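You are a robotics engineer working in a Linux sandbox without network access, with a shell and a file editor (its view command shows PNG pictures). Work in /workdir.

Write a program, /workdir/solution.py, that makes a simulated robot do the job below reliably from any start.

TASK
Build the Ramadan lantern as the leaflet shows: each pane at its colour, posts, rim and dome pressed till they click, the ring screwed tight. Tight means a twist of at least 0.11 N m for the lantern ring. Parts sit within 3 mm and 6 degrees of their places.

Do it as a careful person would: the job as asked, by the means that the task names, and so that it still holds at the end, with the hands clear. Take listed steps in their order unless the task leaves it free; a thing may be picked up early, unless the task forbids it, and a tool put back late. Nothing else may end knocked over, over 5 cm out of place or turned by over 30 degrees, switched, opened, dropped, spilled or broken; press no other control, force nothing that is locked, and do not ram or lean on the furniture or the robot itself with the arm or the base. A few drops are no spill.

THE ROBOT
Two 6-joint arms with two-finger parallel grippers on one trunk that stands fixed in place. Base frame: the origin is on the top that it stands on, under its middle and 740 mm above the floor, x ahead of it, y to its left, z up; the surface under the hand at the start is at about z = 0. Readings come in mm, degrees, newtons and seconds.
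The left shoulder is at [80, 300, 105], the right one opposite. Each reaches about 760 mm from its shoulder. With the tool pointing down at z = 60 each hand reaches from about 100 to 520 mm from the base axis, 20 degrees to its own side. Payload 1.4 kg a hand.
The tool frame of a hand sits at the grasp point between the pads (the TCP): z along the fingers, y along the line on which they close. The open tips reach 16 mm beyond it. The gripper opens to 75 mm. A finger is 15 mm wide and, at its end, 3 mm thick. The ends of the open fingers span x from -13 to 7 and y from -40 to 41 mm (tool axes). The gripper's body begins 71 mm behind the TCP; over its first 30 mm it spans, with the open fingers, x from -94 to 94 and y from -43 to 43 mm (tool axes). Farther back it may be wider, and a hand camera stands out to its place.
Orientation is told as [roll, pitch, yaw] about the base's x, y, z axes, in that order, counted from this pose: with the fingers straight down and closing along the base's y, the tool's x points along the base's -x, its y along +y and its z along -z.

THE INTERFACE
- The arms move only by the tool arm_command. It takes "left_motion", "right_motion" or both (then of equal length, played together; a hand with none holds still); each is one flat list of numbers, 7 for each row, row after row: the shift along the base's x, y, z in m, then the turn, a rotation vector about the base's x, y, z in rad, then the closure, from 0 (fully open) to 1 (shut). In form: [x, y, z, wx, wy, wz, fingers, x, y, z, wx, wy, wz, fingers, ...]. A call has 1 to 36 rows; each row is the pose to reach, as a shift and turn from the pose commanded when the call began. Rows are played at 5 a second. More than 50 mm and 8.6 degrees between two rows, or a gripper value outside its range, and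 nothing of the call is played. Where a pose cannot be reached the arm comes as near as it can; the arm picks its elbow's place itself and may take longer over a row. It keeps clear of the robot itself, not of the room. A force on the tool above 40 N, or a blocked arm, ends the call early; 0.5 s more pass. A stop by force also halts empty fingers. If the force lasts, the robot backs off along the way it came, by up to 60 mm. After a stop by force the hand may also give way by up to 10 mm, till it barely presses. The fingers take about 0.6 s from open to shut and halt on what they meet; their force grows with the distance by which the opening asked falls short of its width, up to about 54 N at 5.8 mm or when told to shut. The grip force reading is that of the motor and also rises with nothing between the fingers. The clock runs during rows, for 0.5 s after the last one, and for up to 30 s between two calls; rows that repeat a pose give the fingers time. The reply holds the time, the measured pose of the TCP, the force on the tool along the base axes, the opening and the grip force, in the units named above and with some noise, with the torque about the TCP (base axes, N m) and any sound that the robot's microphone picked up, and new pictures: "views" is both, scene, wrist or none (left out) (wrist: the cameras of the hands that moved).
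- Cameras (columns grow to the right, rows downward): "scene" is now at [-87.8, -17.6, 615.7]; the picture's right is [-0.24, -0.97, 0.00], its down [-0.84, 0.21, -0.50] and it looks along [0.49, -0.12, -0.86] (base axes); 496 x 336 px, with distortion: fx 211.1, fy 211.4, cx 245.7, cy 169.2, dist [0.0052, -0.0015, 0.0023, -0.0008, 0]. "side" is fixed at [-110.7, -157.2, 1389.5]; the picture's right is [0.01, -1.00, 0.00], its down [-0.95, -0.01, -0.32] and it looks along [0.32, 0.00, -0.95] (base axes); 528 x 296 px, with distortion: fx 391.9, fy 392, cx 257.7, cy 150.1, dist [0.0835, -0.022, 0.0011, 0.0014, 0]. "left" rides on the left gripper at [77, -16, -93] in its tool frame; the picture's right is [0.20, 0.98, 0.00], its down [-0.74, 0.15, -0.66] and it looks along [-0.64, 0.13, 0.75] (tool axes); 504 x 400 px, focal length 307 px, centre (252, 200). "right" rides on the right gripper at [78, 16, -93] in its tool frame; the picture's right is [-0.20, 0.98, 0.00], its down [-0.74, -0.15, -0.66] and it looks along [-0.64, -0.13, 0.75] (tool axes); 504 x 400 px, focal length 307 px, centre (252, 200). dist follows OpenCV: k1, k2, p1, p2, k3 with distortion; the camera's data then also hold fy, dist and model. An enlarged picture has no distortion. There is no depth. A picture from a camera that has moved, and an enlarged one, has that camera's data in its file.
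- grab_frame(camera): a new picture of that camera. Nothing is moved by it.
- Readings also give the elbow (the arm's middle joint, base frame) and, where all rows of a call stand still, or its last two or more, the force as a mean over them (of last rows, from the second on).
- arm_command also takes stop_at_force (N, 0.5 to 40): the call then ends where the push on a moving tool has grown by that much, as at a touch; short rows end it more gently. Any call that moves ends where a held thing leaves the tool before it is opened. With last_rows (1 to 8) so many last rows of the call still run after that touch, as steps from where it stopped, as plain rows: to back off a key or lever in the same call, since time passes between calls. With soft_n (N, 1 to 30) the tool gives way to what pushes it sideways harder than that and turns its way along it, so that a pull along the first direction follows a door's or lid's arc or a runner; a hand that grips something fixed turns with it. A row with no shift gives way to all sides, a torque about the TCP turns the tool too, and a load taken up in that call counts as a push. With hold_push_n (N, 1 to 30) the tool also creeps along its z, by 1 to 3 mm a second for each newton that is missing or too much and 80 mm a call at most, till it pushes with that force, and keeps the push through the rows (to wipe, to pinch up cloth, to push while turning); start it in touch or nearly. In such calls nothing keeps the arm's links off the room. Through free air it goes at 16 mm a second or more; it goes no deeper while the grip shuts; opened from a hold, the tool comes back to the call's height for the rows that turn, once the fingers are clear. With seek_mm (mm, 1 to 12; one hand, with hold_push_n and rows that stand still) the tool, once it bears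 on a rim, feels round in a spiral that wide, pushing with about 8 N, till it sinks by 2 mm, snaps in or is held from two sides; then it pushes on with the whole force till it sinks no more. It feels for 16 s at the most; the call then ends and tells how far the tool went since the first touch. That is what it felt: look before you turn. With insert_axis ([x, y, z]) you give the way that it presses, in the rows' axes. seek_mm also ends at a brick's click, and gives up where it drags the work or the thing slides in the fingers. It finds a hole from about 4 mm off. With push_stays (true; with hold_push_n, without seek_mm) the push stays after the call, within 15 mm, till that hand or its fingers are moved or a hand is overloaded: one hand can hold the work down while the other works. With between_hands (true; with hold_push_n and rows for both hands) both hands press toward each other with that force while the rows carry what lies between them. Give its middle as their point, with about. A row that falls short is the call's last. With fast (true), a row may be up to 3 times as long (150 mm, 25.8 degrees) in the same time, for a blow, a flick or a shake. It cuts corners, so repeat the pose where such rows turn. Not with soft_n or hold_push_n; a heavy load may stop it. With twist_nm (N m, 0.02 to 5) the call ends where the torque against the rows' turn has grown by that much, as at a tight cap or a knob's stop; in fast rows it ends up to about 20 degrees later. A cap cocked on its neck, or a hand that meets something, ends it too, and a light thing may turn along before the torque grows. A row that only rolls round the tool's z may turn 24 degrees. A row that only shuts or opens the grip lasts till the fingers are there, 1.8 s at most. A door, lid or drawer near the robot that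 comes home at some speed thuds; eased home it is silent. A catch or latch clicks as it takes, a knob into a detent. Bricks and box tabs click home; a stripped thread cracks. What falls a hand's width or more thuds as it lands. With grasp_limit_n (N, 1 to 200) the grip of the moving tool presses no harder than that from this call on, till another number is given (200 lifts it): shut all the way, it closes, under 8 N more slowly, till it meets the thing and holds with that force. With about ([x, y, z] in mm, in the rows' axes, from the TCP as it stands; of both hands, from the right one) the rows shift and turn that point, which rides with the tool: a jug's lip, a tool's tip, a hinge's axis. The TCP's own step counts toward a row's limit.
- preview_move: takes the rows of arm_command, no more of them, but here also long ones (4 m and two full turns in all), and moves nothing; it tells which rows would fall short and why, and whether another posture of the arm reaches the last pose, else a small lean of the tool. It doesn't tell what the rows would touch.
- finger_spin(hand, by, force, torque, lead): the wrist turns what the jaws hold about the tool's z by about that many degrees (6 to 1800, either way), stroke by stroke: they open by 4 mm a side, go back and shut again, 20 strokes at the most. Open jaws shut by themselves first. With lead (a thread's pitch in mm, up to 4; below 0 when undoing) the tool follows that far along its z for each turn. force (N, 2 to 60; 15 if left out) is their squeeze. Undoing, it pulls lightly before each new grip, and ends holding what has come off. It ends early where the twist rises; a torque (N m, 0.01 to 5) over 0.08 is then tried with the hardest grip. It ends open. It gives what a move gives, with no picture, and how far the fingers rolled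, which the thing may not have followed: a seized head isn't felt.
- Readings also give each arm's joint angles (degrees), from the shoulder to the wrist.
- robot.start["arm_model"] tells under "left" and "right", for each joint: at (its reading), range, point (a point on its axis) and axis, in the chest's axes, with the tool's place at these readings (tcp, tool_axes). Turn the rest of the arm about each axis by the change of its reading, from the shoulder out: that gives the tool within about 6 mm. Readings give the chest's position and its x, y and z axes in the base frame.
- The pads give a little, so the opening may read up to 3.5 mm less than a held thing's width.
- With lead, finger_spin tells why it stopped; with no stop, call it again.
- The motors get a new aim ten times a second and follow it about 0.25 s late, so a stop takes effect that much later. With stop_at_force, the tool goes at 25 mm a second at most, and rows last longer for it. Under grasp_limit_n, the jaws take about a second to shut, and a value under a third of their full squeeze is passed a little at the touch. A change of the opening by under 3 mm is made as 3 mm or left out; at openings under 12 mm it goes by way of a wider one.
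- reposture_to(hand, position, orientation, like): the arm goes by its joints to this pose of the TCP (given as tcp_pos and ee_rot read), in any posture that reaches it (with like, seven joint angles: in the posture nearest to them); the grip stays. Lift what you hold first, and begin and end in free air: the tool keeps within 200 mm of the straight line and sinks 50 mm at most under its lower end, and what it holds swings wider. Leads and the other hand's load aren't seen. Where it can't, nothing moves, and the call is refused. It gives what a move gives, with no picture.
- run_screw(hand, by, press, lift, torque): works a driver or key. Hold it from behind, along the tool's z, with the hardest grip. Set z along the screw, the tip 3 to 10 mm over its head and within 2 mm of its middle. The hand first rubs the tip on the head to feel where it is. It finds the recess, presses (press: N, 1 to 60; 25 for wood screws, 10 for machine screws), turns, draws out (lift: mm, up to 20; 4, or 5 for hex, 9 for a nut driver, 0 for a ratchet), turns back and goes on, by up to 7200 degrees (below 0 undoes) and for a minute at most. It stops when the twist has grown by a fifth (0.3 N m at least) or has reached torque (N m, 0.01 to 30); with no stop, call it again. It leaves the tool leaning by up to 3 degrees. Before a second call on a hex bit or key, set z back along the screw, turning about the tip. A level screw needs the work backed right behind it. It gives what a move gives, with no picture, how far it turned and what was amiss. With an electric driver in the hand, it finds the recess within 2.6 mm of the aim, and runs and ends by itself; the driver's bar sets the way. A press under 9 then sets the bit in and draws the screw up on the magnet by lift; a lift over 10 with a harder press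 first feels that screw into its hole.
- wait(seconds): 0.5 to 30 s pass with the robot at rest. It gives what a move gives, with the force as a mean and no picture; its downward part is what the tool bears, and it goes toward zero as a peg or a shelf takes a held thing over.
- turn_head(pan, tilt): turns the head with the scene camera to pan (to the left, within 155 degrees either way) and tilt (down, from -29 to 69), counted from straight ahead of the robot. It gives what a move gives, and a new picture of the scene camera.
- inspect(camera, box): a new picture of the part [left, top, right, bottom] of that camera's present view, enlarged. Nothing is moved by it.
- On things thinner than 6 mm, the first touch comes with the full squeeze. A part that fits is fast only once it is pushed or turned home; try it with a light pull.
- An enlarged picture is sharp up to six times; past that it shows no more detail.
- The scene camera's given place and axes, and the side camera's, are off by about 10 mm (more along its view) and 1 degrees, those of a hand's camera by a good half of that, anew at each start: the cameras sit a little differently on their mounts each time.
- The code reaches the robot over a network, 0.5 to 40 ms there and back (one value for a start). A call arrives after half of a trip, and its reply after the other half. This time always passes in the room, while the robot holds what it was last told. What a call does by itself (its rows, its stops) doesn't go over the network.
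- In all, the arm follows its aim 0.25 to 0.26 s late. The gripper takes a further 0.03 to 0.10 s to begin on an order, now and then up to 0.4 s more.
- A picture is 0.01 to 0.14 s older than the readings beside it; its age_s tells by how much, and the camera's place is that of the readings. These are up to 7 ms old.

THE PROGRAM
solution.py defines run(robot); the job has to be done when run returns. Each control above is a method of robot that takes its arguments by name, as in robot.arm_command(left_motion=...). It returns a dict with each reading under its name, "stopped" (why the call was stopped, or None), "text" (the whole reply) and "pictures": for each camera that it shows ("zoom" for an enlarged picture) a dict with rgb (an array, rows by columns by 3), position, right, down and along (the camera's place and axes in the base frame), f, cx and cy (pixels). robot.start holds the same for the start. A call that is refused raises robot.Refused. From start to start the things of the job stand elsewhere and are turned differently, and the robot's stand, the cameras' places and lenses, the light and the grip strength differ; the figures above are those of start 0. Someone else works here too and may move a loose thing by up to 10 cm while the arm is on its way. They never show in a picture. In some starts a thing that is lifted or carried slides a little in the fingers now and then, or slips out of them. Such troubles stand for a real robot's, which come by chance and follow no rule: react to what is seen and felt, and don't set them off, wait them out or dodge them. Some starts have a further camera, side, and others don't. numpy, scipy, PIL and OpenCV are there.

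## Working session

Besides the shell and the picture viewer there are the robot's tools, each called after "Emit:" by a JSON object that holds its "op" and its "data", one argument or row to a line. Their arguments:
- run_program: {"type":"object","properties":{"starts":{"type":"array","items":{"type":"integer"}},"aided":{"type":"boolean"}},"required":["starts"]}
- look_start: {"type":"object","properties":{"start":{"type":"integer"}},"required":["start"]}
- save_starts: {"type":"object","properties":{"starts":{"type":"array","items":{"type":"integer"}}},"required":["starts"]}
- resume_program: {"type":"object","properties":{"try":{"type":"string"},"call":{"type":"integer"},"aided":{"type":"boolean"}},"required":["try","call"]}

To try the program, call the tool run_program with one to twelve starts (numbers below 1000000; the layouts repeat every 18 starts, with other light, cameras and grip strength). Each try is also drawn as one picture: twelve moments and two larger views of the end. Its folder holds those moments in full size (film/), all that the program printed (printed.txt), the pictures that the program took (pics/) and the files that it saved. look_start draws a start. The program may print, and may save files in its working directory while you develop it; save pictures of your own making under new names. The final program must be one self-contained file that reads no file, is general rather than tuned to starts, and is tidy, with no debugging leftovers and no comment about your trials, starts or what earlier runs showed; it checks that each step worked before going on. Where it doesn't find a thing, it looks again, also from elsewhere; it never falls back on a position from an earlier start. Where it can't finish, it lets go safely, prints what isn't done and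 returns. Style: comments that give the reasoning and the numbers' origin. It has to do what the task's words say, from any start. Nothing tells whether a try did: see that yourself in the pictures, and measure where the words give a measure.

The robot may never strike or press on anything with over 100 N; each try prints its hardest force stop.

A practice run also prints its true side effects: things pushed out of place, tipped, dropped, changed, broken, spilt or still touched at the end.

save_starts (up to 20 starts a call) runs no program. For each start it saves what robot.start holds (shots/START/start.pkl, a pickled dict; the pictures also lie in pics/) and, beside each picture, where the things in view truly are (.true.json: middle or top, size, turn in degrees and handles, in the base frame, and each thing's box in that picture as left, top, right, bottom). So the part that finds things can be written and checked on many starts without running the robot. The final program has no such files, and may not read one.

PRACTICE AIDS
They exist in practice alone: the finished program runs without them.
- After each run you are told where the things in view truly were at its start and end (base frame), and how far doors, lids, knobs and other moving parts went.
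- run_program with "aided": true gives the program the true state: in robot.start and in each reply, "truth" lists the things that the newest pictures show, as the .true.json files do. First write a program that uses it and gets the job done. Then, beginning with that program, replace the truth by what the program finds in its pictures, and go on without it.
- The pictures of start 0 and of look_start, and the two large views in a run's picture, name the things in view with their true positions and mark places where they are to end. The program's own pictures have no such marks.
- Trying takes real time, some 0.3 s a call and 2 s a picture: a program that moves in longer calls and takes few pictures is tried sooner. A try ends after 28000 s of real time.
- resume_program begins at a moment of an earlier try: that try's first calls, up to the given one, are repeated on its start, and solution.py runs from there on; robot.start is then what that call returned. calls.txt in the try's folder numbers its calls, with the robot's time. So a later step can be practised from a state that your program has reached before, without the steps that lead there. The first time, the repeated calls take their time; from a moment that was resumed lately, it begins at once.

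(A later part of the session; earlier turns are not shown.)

Emit:
{"op": "run_program", "data": {
  "starts": [1046,1048,1050,1051,1052,1053,1054,1055,1056,1057,1058,1059]
}}

```text
start 1046: the program ran to its end; ended at 1571 s after 971 calls; force stops 0; side effects: none; picture: runs/057_start1046/film.png
truly, at the start (base frame, mm): lantern base middle [262.0, -160.0, 19.0], turned 87.0 degrees; lantern candle middle [375.0, 224.0, 29.0], turned 178.0 degrees; red pane middle [477.0, 298.0, 56.0], turned -3.0 degrees; green pane middle [473.0, 218.0, 56.0], turned -3.0 degrees; blue pane middle [469.0, 138.0, 56.0], turned -3.0 degrees; red pane middle [475.0, 258.0, 56.0], turned -3.0 degrees; green pane middle [471.0, 178.0, 56.0], turned -3.0 degrees; blue pane middle [467.0, 98.0, 56.0], turned -3.0 degrees; lantern crown middle [373.0, -533.0, 6.0], turned 126.0 degrees; lantern post middle [453.0, 40.0, 54.0], turned -90.0 degrees; lantern post middle [453.0, 0.0, 54.0], turned -90.0 degrees; lantern post middle [453.0, -40.0, 54.0], turned -90.0 degrees; lantern post middle [453.0, -80.0, 54.0], turned -90.0 degrees; lantern post middle [453.0, -120.0, 54.0], turned -90.0 degrees; lantern post middle [453.0, -160.0, 54.0], turned -90.0 degrees; lantern rim middle [278.0, 38.0, 8.0], turned -92.0 degrees
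truly, at the end (base frame, mm): lantern base middle [189.0, 2.0, 19.0], turned 109.0 degrees; lantern candle middle [190.0, 3.0, 45.0], turned -175.0 degrees; red pane middle [235.0, 18.0, 67.0], turned -71.0 degrees; green pane middle [180.0, -45.0, 67.0], turned -12.0 degrees; blue pane middle [226.0, -29.0, 67.0], turned -131.0 degrees; red pane middle [144.0, -13.0, 67.0], turned -71.0 degrees; green pane middle [199.0, 50.0, 67.0], turned -11.0 degrees; blue pane middle [153.0, 34.0, 67.0], turned -131.0 degrees; lantern crown middle [189.0, 2.0, 208.0], turned -151.0 degrees; lantern post middle [171.0, 55.0, 79.0], turned -132.0 degrees; lantern post middle [134.0, 13.0, 79.0], turned -146.0 degrees; lantern post middle [226.0, 44.0, 79.0], turned -87.0 degrees; lantern post middle [153.0, -40.0, 79.0], turned -65.0 degrees; lantern post middle [244.0, -9.0, 79.0], turned -30.0 degrees; lantern post middle [208.0, -51.0, 79.0], turned -91.0 degrees; lantern rim middle [189.0, 2.0, 128.0], turned -131.0 degrees
base: the base is not where it was
BUILT
real 4570 sim 1570 calls 971 arm 3803 pics 517

start 1048: the program ran to its end; ended at 1593 s after 983 calls; force stops 0; side effects: none; picture: runs/057_start1048/film.png
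truly, at the start (base frame, mm): lantern base middle [313.0, -123.0, 19.0], turned 115.0 degrees; lantern candle middle [408.0, 395.0, 29.0], turned -99.0 degrees; red pane middle [474.0, 304.0, 56.0], turned 2.0 degrees; green pane middle [477.0, 224.0, 56.0], turned 2.0 degrees; blue pane middle [480.0, 145.0, 56.0], turned 2.0 degrees; red pane middle [476.0, 264.0, 56.0], turned 2.0 degrees; green pane middle [478.0, 185.0, 56.0], turned 2.0 degrees; blue pane middle [481.0, 105.0, 56.0], turned 2.0 degrees; lantern crown middle [336.0, -607.0, 6.0], turned -35.0 degrees; lantern post middle [453.0, 40.0, 54.0], turned -90.0 degrees; lantern post middle [453.0, 0.0, 54.0], turned -90.0 degrees; lantern post middle [453.0, -40.0, 54.0], turned -90.0 degrees; lantern post middle [453.0, -80.0, 54.0], turned -90.0 degrees; lantern post middle [453.0, -120.0, 54.0], turned -90.0 degrees; lantern post middle [453.0, -160.0, 54.0], turned -90.0 degrees; lantern rim middle [219.0, 78.0, 8.0], turned 111.0 degrees
truly, at the end (base frame, mm): lantern base middle [227.0, 21.0, 19.0], turned 118.0 degrees; lantern candle middle [227.0, 22.0, 45.0], turned -161.0 degrees; red pane middle [269.0, 44.0, 67.0], turned -62.0 degrees; green pane middle [228.0, 67.0, 67.0], turned -2.0 degrees; blue pane middle [188.0, 46.0, 67.0], turned -122.0 degrees; red pane middle [184.0, -1.0, 67.0], turned -62.0 degrees; green pane middle [225.0, -27.0, 67.0], turned -3.0 degrees; blue pane middle [268.0, -4.0, 67.0], turned -123.0 degrees; lantern crown middle [226.0, 22.0, 208.0], turned 65.0 degrees; lantern post middle [201.0, 71.0, 79.0], turned -155.0 degrees; lantern post middle [171.0, 24.0, 79.0], turned -137.0 degrees; lantern post middle [197.0, -26.0, 79.0], turned -62.0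 degrees; lantern rim middle [227.0, 21.0, 128.0], turned 117.0 degrees; lantern dome middle [227.0, 21.0, 175.0], turned 118.0 degrees; lantern ring middle [227.0, 21.0, 241.0], turned 170.0 degrees; lantern leaflet middle [484.0, -405.0, 147.0], turned -90.0 degrees
rim: the right arm fell short: stopped in row 6 (right hand): the held thing left the tool; the commanded pose is now the measured one
BUILT
real 4961 sim 1593 calls 983 arm 4186 pics 512

start 1050: the program ran to its end; ended at 203 s after 103 calls; force stops 0; side effects: none; picture: runs/057_start1050/film.png
truly, at the start (base frame, mm): lantern base middle [268.0, -181.0, 19.0], turned -163.0 degrees; lantern candle middle [365.0, 203.0, 29.0], turned 119.0 degrees; red pane middle [455.0, 297.0, 56.0], turned 3.0 degrees; green pane middle [459.0, 217.0, 56.0], turned 3.0 degrees; blue pane middle [464.0, 137.0, 56.0], turned 3.0 degrees; red pane middle [457.0, 257.0, 56.0], turned 3.0 degrees; green pane middle [462.0, 177.0, 56.0], turned 3.0 degrees; blue pane middle [466.0, 97.0, 56.0], turned 3.0 degrees; lantern crown middle [366.0, -334.0, 6.0], turned 116.0 degrees; lantern post middle [455.0, 40.0, 54.0], turned -89.0 degrees; lantern post middle [456.0, 0.0, 54.0], turned -89.0 degrees; lantern post middle [457.0, -40.0, 54.0], turned -89.0 degrees; lantern post middle [458.0, -80.0, 54.0], turned -89.0 degrees; lantern post middle [459.0, -120.0, 54.0], turned -89.0 degrees; lantern post middle [459.0, -160.0, 54.0], turned -89.0 degrees; lantern rim middle [233.0, 86.0, 8.0], turned -70.0 degrees
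truly, at the end (base frame, mm): lantern base middle [268.0, -181.0, 19.0], turned -163.0 degrees; lantern candle middle [365.0, 203.0, 29.0], turned 119.0 degrees; red pane middle [455.0, 297.0, 56.0], turned 3.0 degrees; green pane middle [459.0, 217.0, 56.0], turned 3.0 degrees; blue pane middle [464.0, 137.0, 56.0], turned 3.0 degrees; red pane middle [457.0, 257.0, 56.0], turned 3.0 degrees; green pane middle [462.0, 177.0, 56.0], turned 3.0 degrees; blue pane middle [466.0, 97.0, 56.0], turned 3.0 degrees; lantern crown middle [366.0, -334.0, 6.0], turned 116.0 degrees; lantern post middle [455.0, 40.0, 54.0], turned -89.0 degrees; lantern post middle [456.0, 0.0, 54.0], turned -89.0 degrees; lantern post middle [457.0, -40.0, 54.0], turned -89.0 degrees; lantern post middle [458.0, -80.0, 54.0], turned -89.0 degrees; lantern post middle [459.0, -120.0, 54.0], turned -89.0 degrees; lantern post middle [459.0, -160.0, 54.0], turned -89.0 degrees; lantern rim middle [233.0, 86.0, 8.0], turned -70.0 degrees
base: the right arm finds no free way
base: the right arm finds no free way
base: the right arm finds no free way
base: the right arm finds no free way
base: the right arm finds no free way
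base: the right arm finds no free way
base: the right arm finds no free way
base: the right arm finds no free way
GAVE UP no success with the base in 8 tries
real 398 sim 203 calls 103 arm 232 pics 85

start 1051: the program ran to its end; ended at 1580 s after 959 calls; force stops 0; side effects: none; picture: runs/057_start1051/film.png
truly, at the start (base frame, mm): lantern base middle [240.0, -121.0, 19.0], turned -20.0 degrees; lantern candle middle [514.0, 118.0, 29.0], turned -102.0 degrees; red pane middle [448.0, 348.0, 56.0], turned 0.0 degrees; green pane middle [448.0, 268.0, 56.0], turned 0.0 degrees; blue pane middle [448.0, 188.0, 56.0], turned 0.0 degrees; red pane middle [448.0, 308.0, 56.0], turned 0.0 degrees; green pane middle [448.0, 228.0, 56.0], turned 0.0 degrees; blue pane middle [448.0, 148.0, 56.0], turned 0.0 degrees; lantern crown middle [359.0, -493.0, 6.0], turned 47.0 degrees; lantern post middle [453.0, 40.0, 54.0], turned -90.0 degrees; lantern post middle [453.0, 0.0, 54.0], turned -90.0 degrees; lantern post middle [453.0, -40.0, 54.0], turned -90.0 degrees; lantern post middle [453.0, -80.0, 54.0], turned -90.0 degrees; lantern post middle [453.0, -120.0, 54.0], turned -90.0 degrees; lantern post middle [453.0, -160.0, 54.0], turned -90.0 degrees; lantern rim middle [326.0, 75.0, 8.0], turned -81.0 degrees
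truly, at the end (base frame, mm): lantern base middle [190.0, -9.0, 19.0], turned -9.0 degrees; lantern candle middle [191.0, -9.0, 45.0], turned -137.0 degrees; red pane middle [183.0, -57.0, 67.0], turned -9.0 degrees; green pane middle [228.0, -39.0, 67.0], turned -129.0 degrees; blue pane middle [145.0, -26.0, 67.0], turned -69.0 degrees; red pane middle [197.0, 37.0, 67.0], turned -9.0 degrees; green pane middle [155.0, 20.0, 67.0], turned -129.0 degrees; blue pane middle [236.0, 9.0, 67.0], turned -69.0 degrees; lantern crown middle [190.0, -9.0, 208.0], turned 138.0 degrees; lantern post middle [170.0, 43.0, 79.0], turned -125.0 degrees; lantern post middle [135.0, 0.0, 79.0], turned -143.0 degrees; lantern post middle [225.0, 35.0, 79.0], turned -84.0 degrees; lantern post middle [155.0, -53.0, 79.0], turned -64.0 degrees; lantern post middle [246.0, -17.0, 79.0], turned -64.0 degrees; lantern post middle [211.0, -61.0, 79.0], turned -69.0 degrees; lantern rim middle [190.0, -9.0, 128.0], turned -129.0 degrees
BUILT
real 4798 sim 1580 calls 959 arm 4030 pics 511

start 1052: the program ran to its end; ended at 1624 s after 1022 calls; force stops 0; side effects: none; picture: runs/057_start1052/film.png
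truly, at the start (base frame, mm): lantern base middle [333.0, -105.0, 19.0], turned -90.0 degrees; lantern candle middle [404.0, 435.0, 29.0], turned 116.0 degrees; red pane middle [453.0, 343.0, 56.0], turned 0.0 degrees; green pane middle [453.0, 263.0, 56.0], turned 0.0 degrees; blue pane middle [453.0, 183.0, 56.0], turned 0.0 degrees; red pane middle [453.0, 303.0, 56.0], turned 0.0 degrees; green pane middle [453.0, 223.0, 56.0], turned 0.0 degrees; blue pane middle [453.0, 143.0, 56.0], turned 0.0 degrees; lantern crown middle [308.0, -540.0, 6.0], turned -146.0 degrees; lantern post middle [453.0, 90.0, 54.0], turned -90.0 degrees; lantern post middle [453.0, 50.0, 54.0], turned -90.0 degrees; lantern post middle [453.0, 10.0, 54.0], turned -90.0 degrees; lantern post middle [453.0, -30.0, 54.0], turned -90.0 degrees; lantern post middle [453.0, -70.0, 54.0], turned -90.0 degrees; lantern post middle [453.0, -110.0, 54.0], turned -90.0 degrees; lantern rim middle [299.0, 162.0, 8.0], turned -133.0 degrees
truly, at the end (base frame, mm): lantern base middle [206.0, 16.0, 19.0], turned -64.0 degrees; lantern candle middle [207.0, 16.0, 45.0], turned 53.0 degrees; red pane middle [163.0, -5.0, 67.0], turned -64.0 degrees; green pane middle [210.0, 64.0, 67.0], turned -4.0 degrees; blue pane middle [167.0, 43.0, 67.0], turned -124.0 degrees; red pane middle [251.0, 37.0, 67.0], turned -64.0 degrees; green pane middle [203.0, -32.0, 67.0], turned -4.0 degrees; blue pane middle [246.0, -11.0, 67.0], turned -124.0 degrees; lantern crown middle [206.0, 16.0, 208.0], turned -28.0 degrees; lantern post middle [182.0, 66.0, 79.0], turned -139.0 degrees; lantern post middle [151.0, 20.0, 79.0], turned -153.0 degrees; lantern post middle [238.0, 62.0, 79.0], turned -95.0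 degrees; lantern post middle [175.0, -30.0, 79.0], turned -75.0 degrees; lantern post middle [262.0, 12.0, 79.0], turned -48.0 degrees; lantern post middle [231.0, -34.0, 79.0], turned -79.0 degrees; lantern rim middle [206.0, 16.0, 128.0], turned 176.0 degrees
ring: a click has come undone
BUILT
real 4945 sim 1624 calls 1022 arm 4137 pics 549

start 1053: the program ran to its end; ended at 1661 s after 1001 calls; force stops 0; side effects: none; picture: runs/057_start1053/film.png
truly, at the start (base frame, mm): lantern base middle [333.0, -150.0, 19.0], turned -89.0 degrees; lantern candle middle [452.0, 387.0, 29.0], turned 102.0 degrees; red pane middle [448.0, 324.0, 56.0], turned 6.0 degrees; green pane middle [456.0, 244.0, 56.0], turned 6.0 degrees; blue pane middle [464.0, 164.0, 56.0], turned 6.0 degrees; red pane middle [452.0, 284.0, 56.0], turned 6.0 degrees; green pane middle [460.0, 204.0, 56.0], turned 6.0 degrees; blue pane middle [467.0, 125.0, 56.0], turned 6.0 degrees; lantern crown middle [361.0, -423.0, 6.0], turned 61.0 degrees; lantern post middle [453.0, 40.0, 54.0], turned -90.0 degrees; lantern post middle [453.0, 0.0, 54.0], turned -90.0 degrees; lantern post middle [453.0, -40.0, 54.0], turned -90.0 degrees; lantern post middle [453.0, -80.0, 54.0], turned -90.0 degrees; lantern post middle [453.0, -120.0, 54.0], turned -90.0 degrees; lantern post middle [453.0, -160.0, 54.0], turned -90.0 degrees; lantern rim middle [288.0, 43.0, 8.0], turned -90.0 degrees
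truly, at the end (base frame, mm): lantern base middle [225.0, 34.0, 19.0], turned -116.0 degrees; lantern candle middle [225.0, 34.0, 45.0], turned 43.0 degrees; red pane middle [266.0, 14.0, 67.0], turned -116.0 degrees; green pane middle [187.0, 9.0, 67.0], turned -56.0 degrees; blue pane middle [228.0, -14.0, 67.0], turned 4.0 degrees; red pane middle [181.0, 55.0, 67.0], turned -116.0 degrees; green pane middle [265.0, 62.0, 67.0], turned -56.0 degrees; blue pane middle [222.0, 83.0, 67.0], turned 4.0 degrees; lantern crown middle [225.0, 35.0, 208.0], turned 144.0 degrees; lantern post middle [194.0, 81.0, 79.0], turned -101.0 degrees; lantern post middle [169.0, 30.0, 79.0], turned -35.0 degrees; lantern post middle [249.0, 85.0, 79.0], turned -70.0 degrees; lantern post middle [200.0, -16.0, 79.0], turned -51.0 degrees; lantern post middle [281.0, 38.0, 79.0], turned -26.0 degrees; lantern post middle [256.0, -12.0, 79.0], turned -84.0 degrees; lantern rim middle [225.0, 34.0, 128.0], turned -116.0 degrees
dome: the dome is not seen in its place
BUILT
real 4861 sim 1661 calls 1001 arm 4104 pics 500

start 1054: the program ran to its end; ended at 1603 s after 975 calls; force stops 0; side effects: none; picture: runs/057_start1054/film.png
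truly, at the start (base frame, mm): lantern base middle [247.0, -101.0, 19.0], turned 174.0 degrees; lantern candle middle [515.0, 198.0, 29.0], turned 5.0 degrees; red pane middle [434.0, 369.0, 56.0], turned 5.0 degrees; green pane middle [442.0, 290.0, 56.0], turned 5.0 degrees; blue pane middle [450.0, 210.0, 56.0], turned 5.0 degrees; red pane middle [438.0, 330.0, 56.0], turned 5.0 degrees; green pane middle [446.0, 250.0, 56.0], turned 5.0 degrees; blue pane middle [453.0, 170.0, 56.0], turned 5.0 degrees; lantern crown middle [324.0, -412.0, 6.0], turned -75.0 degrees; lantern post middle [451.0, 91.0, 54.0], turned -91.0 degrees; lantern post middle [450.0, 51.0, 54.0], turned -91.0 degrees; lantern post middle [449.0, 11.0, 54.0], turned -91.0 degrees; lantern post middle [448.0, -29.0, 54.0], turned -91.0 degrees; lantern post middle [447.0, -69.0, 54.0], turned -91.0 degrees; lantern post middle [446.0, -109.0, 54.0], turned -91.0 degrees; lantern rim middle [279.0, 132.0, 8.0], turned 151.0 degrees
truly, at the end (base frame, mm): lantern base middle [199.0, -11.0, 19.0], turned 170.0 degrees; lantern candle middle [200.0, -11.0, 45.0], turned 35.0 degrees; red pane middle [191.0, -59.0, 67.0], turned -10.0 degrees; green pane middle [236.0, -42.0, 67.0], turned -130.0 degrees; blue pane middle [156.0, -28.0, 67.0], turned -70.0 degrees; red pane middle [208.0, 37.0, 67.0], turned -10.0 degrees; green pane middle [162.0, 20.0, 67.0], turned -130.0 degrees; blue pane middle [245.0, 6.0, 67.0], turned -70.0 degrees; lantern crown middle [199.0, -11.0, 208.0], turned 11.0 degrees; lantern post middle [180.0, 41.0, 79.0], turned -130.0 degrees; lantern post middle [144.0, -2.0, 79.0], turned -160.0 degrees; lantern post middle [235.0, 32.0, 79.0], turned -82.0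 degrees; lantern post middle [163.0, -55.0, 79.0], turned -103.0 degrees; lantern post middle [254.0, -21.0, 79.0], turned -48.0 degrees; lantern post middle [219.0, -64.0, 79.0], turned -97.0 degrees; lantern rim middle [199.0, -11.0, 128.0], turned 111.0 degrees
dome: the right arm fell short: stopped in row 4 (right hand): the arm was blocked; the commanded pose is now the measured one
BUILT
real 4897 sim 1603 calls 975 arm 4106 pics 502

start 1055: the program ran to its end; ended at 1611 s after 989 calls; force stops 0; side effects: none; picture: runs/057_start1055/film.png
truly, at the start (base frame, mm): lantern base middle [290.0, -122.0, 19.0], turned -9.0 degrees; lantern candle middle [357.0, 276.0, 29.0], turned -131.0 degrees; red pane middle [449.0, 298.0, 56.0], turned 2.0 degrees; green pane middle [451.0, 218.0, 56.0], turned 2.0 degrees; blue pane middle [453.0, 138.0, 56.0], turned 2.0 degrees; red pane middle [450.0, 258.0, 56.0], turned 2.0 degrees; green pane middle [452.0, 178.0, 56.0], turned 2.0 degrees; blue pane middle [455.0, 98.0, 56.0], turned 2.0 degrees; lantern crown middle [332.0, -314.0, 6.0], turned 132.0 degrees; lantern post middle [453.0, 40.0, 54.0], turned -90.0 degrees; lantern post middle [453.0, 0.0, 54.0], turned -90.0 degrees; lantern post middle [453.0, -40.0, 54.0], turned -90.0 degrees; lantern post middle [453.0, -80.0, 54.0], turned -90.0 degrees; lantern post middle [453.0, -120.0, 54.0], turned -90.0 degrees; lantern post middle [453.0, -160.0, 54.0], turned -90.0 degrees; lantern rim middle [266.0, 87.0, 8.0], turned -120.0 degrees
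truly, at the end (base frame, mm): lantern base middle [230.0, 27.0, 19.0], turned -1.0 degrees; lantern candle middle [230.0, 27.0, 45.0], turned -105.0 degrees; red pane middle [230.0, -22.0, 67.0], turned -2.0 degrees; green pane middle [272.0, 2.0, 67.0], turned -121.0 degrees; blue pane middle [273.0, 50.0, 67.0], turned -61.0 degrees; red pane middle [231.0, 76.0, 67.0], turned -1.0 degrees; green pane middle [187.0, 54.0, 67.0], turned -121.0 degrees; blue pane middle [188.0, 4.0, 67.0], turned -61.0 degrees; lantern crown middle [231.0, 27.0, 208.0], turned -159.0 degrees; lantern post middle [204.0, 76.0, 79.0], turned -122.0 degrees; lantern post middle [174.0, 28.0, 79.0], turned -150.0 degrees; lantern post middle [260.0, 75.0, 79.0], turned -77.0 degrees; lantern post middle [201.0, -21.0, 79.0], turned -57.0 degrees; lantern post middle [286.0, 26.0, 79.0], turned -58.0 degrees; lantern post middle [257.0, -22.0, 79.0], turned -92.0 degrees; lantern rim middle [230.0, 27.0, 128.0], turned -122.0 degrees
ring: the right arm fell short: stopped in row 10 (right hand): the held thing left the tool; the commanded pose is now the measured one
BUILT
real 4930 sim 1610 calls 989 arm 4058 pics 605

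start 1056: the program ran to its end; ended at 1711 s after 1057 calls; force stops 0; side effects: none; picture: runs/057_start1056/film.png
truly, at the start (base frame, mm): lantern base middle [335.0, -110.0, 19.0], turned -87.0 degrees; lantern candle middle [337.0, 400.0, 29.0], turned -149.0 degrees; red pane middle [461.0, 346.0, 56.0], turned 10.0 degrees; green pane middle [475.0, 268.0, 56.0], turned 10.0 degrees; blue pane middle [488.0, 189.0, 56.0], turned 10.0 degrees; red pane middle [468.0, 307.0, 56.0], turned 10.0 degrees; green pane middle [481.0, 228.0, 56.0], turned 10.0 degrees; blue pane middle [495.0, 149.0, 56.0], turned 10.0 degrees; lantern crown middle [174.0, -211.0, 6.0], turned -109.0 degrees; lantern post middle [452.0, 92.0, 54.0], turned -92.0 degrees; lantern post middle [451.0, 52.0, 54.0], turned -92.0 degrees; lantern post middle [449.0, 12.0, 54.0], turned -92.0 degrees; lantern post middle [448.0, -28.0, 54.0], turned -92.0 degrees; lantern post middle [447.0, -68.0, 54.0], turned -92.0 degrees; lantern post middle [445.0, -108.0, 54.0], turned -92.0 degrees; lantern rim middle [295.0, 138.0, 8.0], turned 111.0 degrees
truly, at the end (base frame, mm): lantern base middle [186.0, 4.0, 19.0], turned -69.0 degrees; lantern candle middle [186.0, 5.0, 45.0], turned -156.0 degrees; red pane middle [229.0, 21.0, 67.0], turned -69.0 degrees; green pane middle [178.0, -44.0, 67.0], turned -9.0 degrees; blue pane middle [224.0, -27.0, 67.0], turned -129.0 degrees; red pane middle [141.0, -14.0, 67.0], turned -69.0 degrees; green pane middle [193.0, 52.0, 67.0], turned -9.0 degrees; blue pane middle [148.0, 35.0, 67.0], turned -129.0 degrees; lantern crown middle [186.0, 4.0, 208.0], turned -88.0 degrees; lantern post middle [166.0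, 56.0, 79.0], turned -145.0 degrees; lantern post middle [131.0, 13.0, 79.0], turned -175.0 degrees; lantern post middle [221.0, 48.0, 79.0], turned -119.0 degrees; lantern post middle [151.0, -40.0, 79.0], turned -82.0 degrees; lantern post middle [241.0, -5.0, 79.0], turned -53.0 degrees; lantern post middle [206.0, -48.0, 79.0], turned -111.0 degrees; lantern rim middle [186.0, 4.0, 128.0], turned 51.0 degrees
BUILT
real 5199 sim 1711 calls 1057 arm 4313 pics 597

start 1057: the program ran to its end; ended at 1693 s after 998 calls; force stops 0; side effects: none; picture: runs/057_start1057/film.png
truly, at the start (base frame, mm): lantern base middle [186.0, -69.0, 19.0], turned 11.0 degrees; lantern candle middle [310.0, -28.0, 29.0], turned 124.0 degrees; red pane middle [392.0, 357.0, 56.0], turned -9.0 degrees; green pane middle [379.0, 278.0, 56.0], turned -9.0 degrees; blue pane middle [367.0, 199.0, 56.0], turned -9.0 degrees; red pane middle [385.0, 318.0, 56.0], turned -9.0 degrees; green pane middle [373.0, 239.0, 56.0], turned -9.0 degrees; blue pane middle [360.0, 160.0, 56.0], turned -9.0 degrees; lantern crown middle [310.0, -143.0, 6.0], turned -81.0 degrees; lantern post middle [450.0, 91.0, 54.0], turned -94.0 degrees; lantern post middle [447.0, 51.0, 54.0], turned -94.0 degrees; lantern post middle [444.0, 11.0, 54.0], turned -94.0 degrees; lantern post middle [442.0, -29.0, 54.0], turned -94.0 degrees; lantern post middle [439.0, -69.0, 54.0], turned -94.0 degrees; lantern post middle [437.0, -109.0, 54.0], turned -94.0 degrees; lantern rim middle [221.0, 149.0, 8.0], turned -86.0 degrees
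truly, at the end (base frame, mm): lantern base middle [184.0, -10.0, 19.0], turned -5.0 degrees; lantern candle middle [183.0, -10.0, 45.0], turned 47.0 degrees; red pane middle [188.0, 39.0, 67.0], turned -5.0 degrees; green pane middle [144.0, 18.0, 67.0], turned -125.0 degrees; blue pane middle [140.0, -30.0, 67.0], turned -65.0 degrees; red pane middle [179.0, -58.0, 67.0], turned -5.0 degrees; green pane middle [224.0, -37.0, 67.0], turned -125.0 degrees; blue pane middle [225.0, 10.0, 67.0], turned -65.0 degrees; lantern crown middle [184.0, -10.0, 208.0], turned -58.0 degrees; lantern post middle [160.0, 41.0, 79.0], turned -169.0 degrees; lantern post middle [216.0, 36.0, 79.0], turned -125.0 degrees; lantern post middle [128.0, -5.0, 79.0], turned 161.0 degrees; lantern post middle [152.0, -56.0, 79.0], turned -51.0 degrees; lantern post middle [207.0, -61.0, 79.0], turned -111.0 degrees; lantern rim middle [184.0, -10.0, 128.0], turned -125.0 degrees; lantern dome middle [184.0, -10.0, 175.0], turned 174.0 degrees
blue pane: the blue pane is not seen in its place
ring: the right arm fell short: stopped in row 9 (right hand): the held thing left the tool; the commanded pose is now the measured one
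BUILT
real 4980 sim 1693 calls 998 arm 4199 pics 507

start 1058: the program ran to its end; ended at 1631 s after 998 calls; force stops 0; side effects: none; picture: runs/057_start1058/film.png
truly, at the start (base frame, mm): lantern base middle [289.0, -129.0, 19.0], turned -33.0 degrees; lantern candle middle [265.0, 252.0, 29.0], turned -8.0 degrees; red pane middle [460.0, 327.0, 56.0], turned 6.0 degrees; green pane middle [468.0, 247.0, 56.0], turned 6.0 degrees; blue pane middle [476.0, 167.0, 56.0], turned 6.0 degrees; red pane middle [464.0, 287.0, 56.0], turned 6.0 degrees; green pane middle [472.0, 207.0, 56.0], turned 6.0 degrees; blue pane middle [480.0, 128.0, 56.0], turned 6.0 degrees; lantern crown middle [329.0, -506.0, 6.0], turned -92.0 degrees; lantern post middle [453.0, 40.0, 54.0], turned -90.0 degrees; lantern post middle [453.0, 0.0, 54.0], turned -90.0 degrees; lantern post middle [453.0, -40.0, 54.0], turned -90.0 degrees; lantern post middle [453.0, -80.0, 54.0], turned -90.0 degrees; lantern post middle [453.0, -120.0, 54.0], turned -90.0 degrees; lantern post middle [453.0, -160.0, 54.0], turned -90.0 degrees; lantern rim middle [272.0, 106.0, 8.0], turned -155.0 degrees
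truly, at the end (base frame, mm): lantern base middle [218.0, 19.0, 19.0], turned -59.0 degrees; lantern candle middle [219.0, 19.0, 45.0], turned -59.0 degrees; red pane middle [174.0, -7.0, 67.0], turned -59.0 degrees; green pane middle [218.0, -30.0, 67.0], turned 1.0 degrees; blue pane middle [260.0, -5.0, 67.0], turned -119.0 degrees; red pane middle [260.0, 43.0, 67.0], turned -59.0 degrees; green pane middle [218.0, 64.0, 67.0], turned 1.0 degrees; blue pane middle [176.0, 43.0, 67.0], turned -120.0 degrees; lantern crown middle [218.0, 19.0, 208.0], turned 5.0 degrees; lantern post middle [190.0, 67.0, 79.0], turned -121.0 degrees; lantern post middle [246.0, 67.0, 79.0], turned -75.0 degrees; lantern post middle [162.0, 18.0, 79.0], turned -39.0 degrees; lantern post middle [274.0, 19.0, 79.0], turned -27.0 degrees; lantern post middle [191.0, -30.0, 79.0], turned -63.0 degrees; lantern rim middle [218.0, 19.0, 128.0], turned -180.0 degrees; lantern dome middle [218.0, 19.0, 175.0], turned -59.0 degrees
BUILT
real 5064 sim 1631 calls 998 arm 4220 pics 560

start 1059: the program ran to its end; ended at 1658 s after 982 calls; force stops 1, the hardest at 40 N; side effects: none; picture: runs/057_start1059/film.png
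truly, at the start (base frame, mm): lantern base middle [313.0, -78.0, 19.0], turned -109.0 degrees; lantern candle middle [509.0, 359.0, 29.0], turned 2.0 degrees; red pane middle [437.0, 400.0, 56.0], turned -22.0 degrees; green pane middle [407.0, 325.0, 56.0], turned -22.0 degrees; blue pane middle [377.0, 251.0, 56.0], turned -22.0 degrees; red pane middle [422.0, 363.0, 56.0], turned -22.0 degrees; green pane middle [392.0, 288.0, 56.0], turned -22.0 degrees; blue pane middle [362.0, 214.0, 56.0], turned -22.0 degrees; lantern post middle [453.0, 90.0, 54.0], turned -90.0 degrees; lantern post middle [453.0, 50.0, 54.0], turned -90.0 degrees; lantern post middle [453.0, 10.0, 54.0], turned -90.0 degrees; lantern post middle [453.0, -30.0, 54.0], turned -90.0 degrees; lantern post middle [453.0, -70.0, 54.0], turned -90.0 degrees; lantern post middle [453.0, -110.0, 54.0], turned -90.0 degrees; lantern rim middle [335.0, 100.0, 8.0], turned -90.0 degrees; lantern dome middle [244.0, -290.0, 49.0], turned 122.0 degrees
truly, at the end (base frame, mm): lantern base middle [191.0, 6.0, 19.0], turned -126.0 degrees; lantern candle middle [190.0, 6.0, 45.0], turned -165.0 degrees; red pane middle [151.0, 34.0, 67.0], turned -126.0 degrees; green pane middle [149.0, -13.0, 67.0], turned -66.0 degrees; blue pane middle [186.0, -42.0, 67.0], turned -6.0 degrees; red pane middle [230.0, -22.0, 67.0], turned -125.0 degrees; green pane middle [233.0, 25.0, 67.0], turned -66.0 degrees; blue pane middle [196.0, 57.0, 67.0], turned -6.0 degrees; lantern crown middle [190.0, 6.0, 208.0], turned 75.0 degrees; lantern post middle [168.0, 57.0, 79.0], turned -124.0 degrees; lantern post middle [224.0, 52.0, 79.0], turned -81.0 degrees; lantern post middle [135.0, 12.0, 79.0], turned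 -128.0 degrees; lantern post middle [247.0, 1.0, 79.0], turned -40.0 degrees; lantern post middle [158.0, -39.0, 79.0], turned -69.0 degrees; lantern post middle [214.0, -45.0, 79.0], turned -89.0 degrees; lantern rim middle [191.0, 6.0, 128.0], turned -126.0 degrees
ring: the left arm cannot follow a straight line there
BUILT
real 5001 sim 1658 calls 982 arm 4196 pics 525
```

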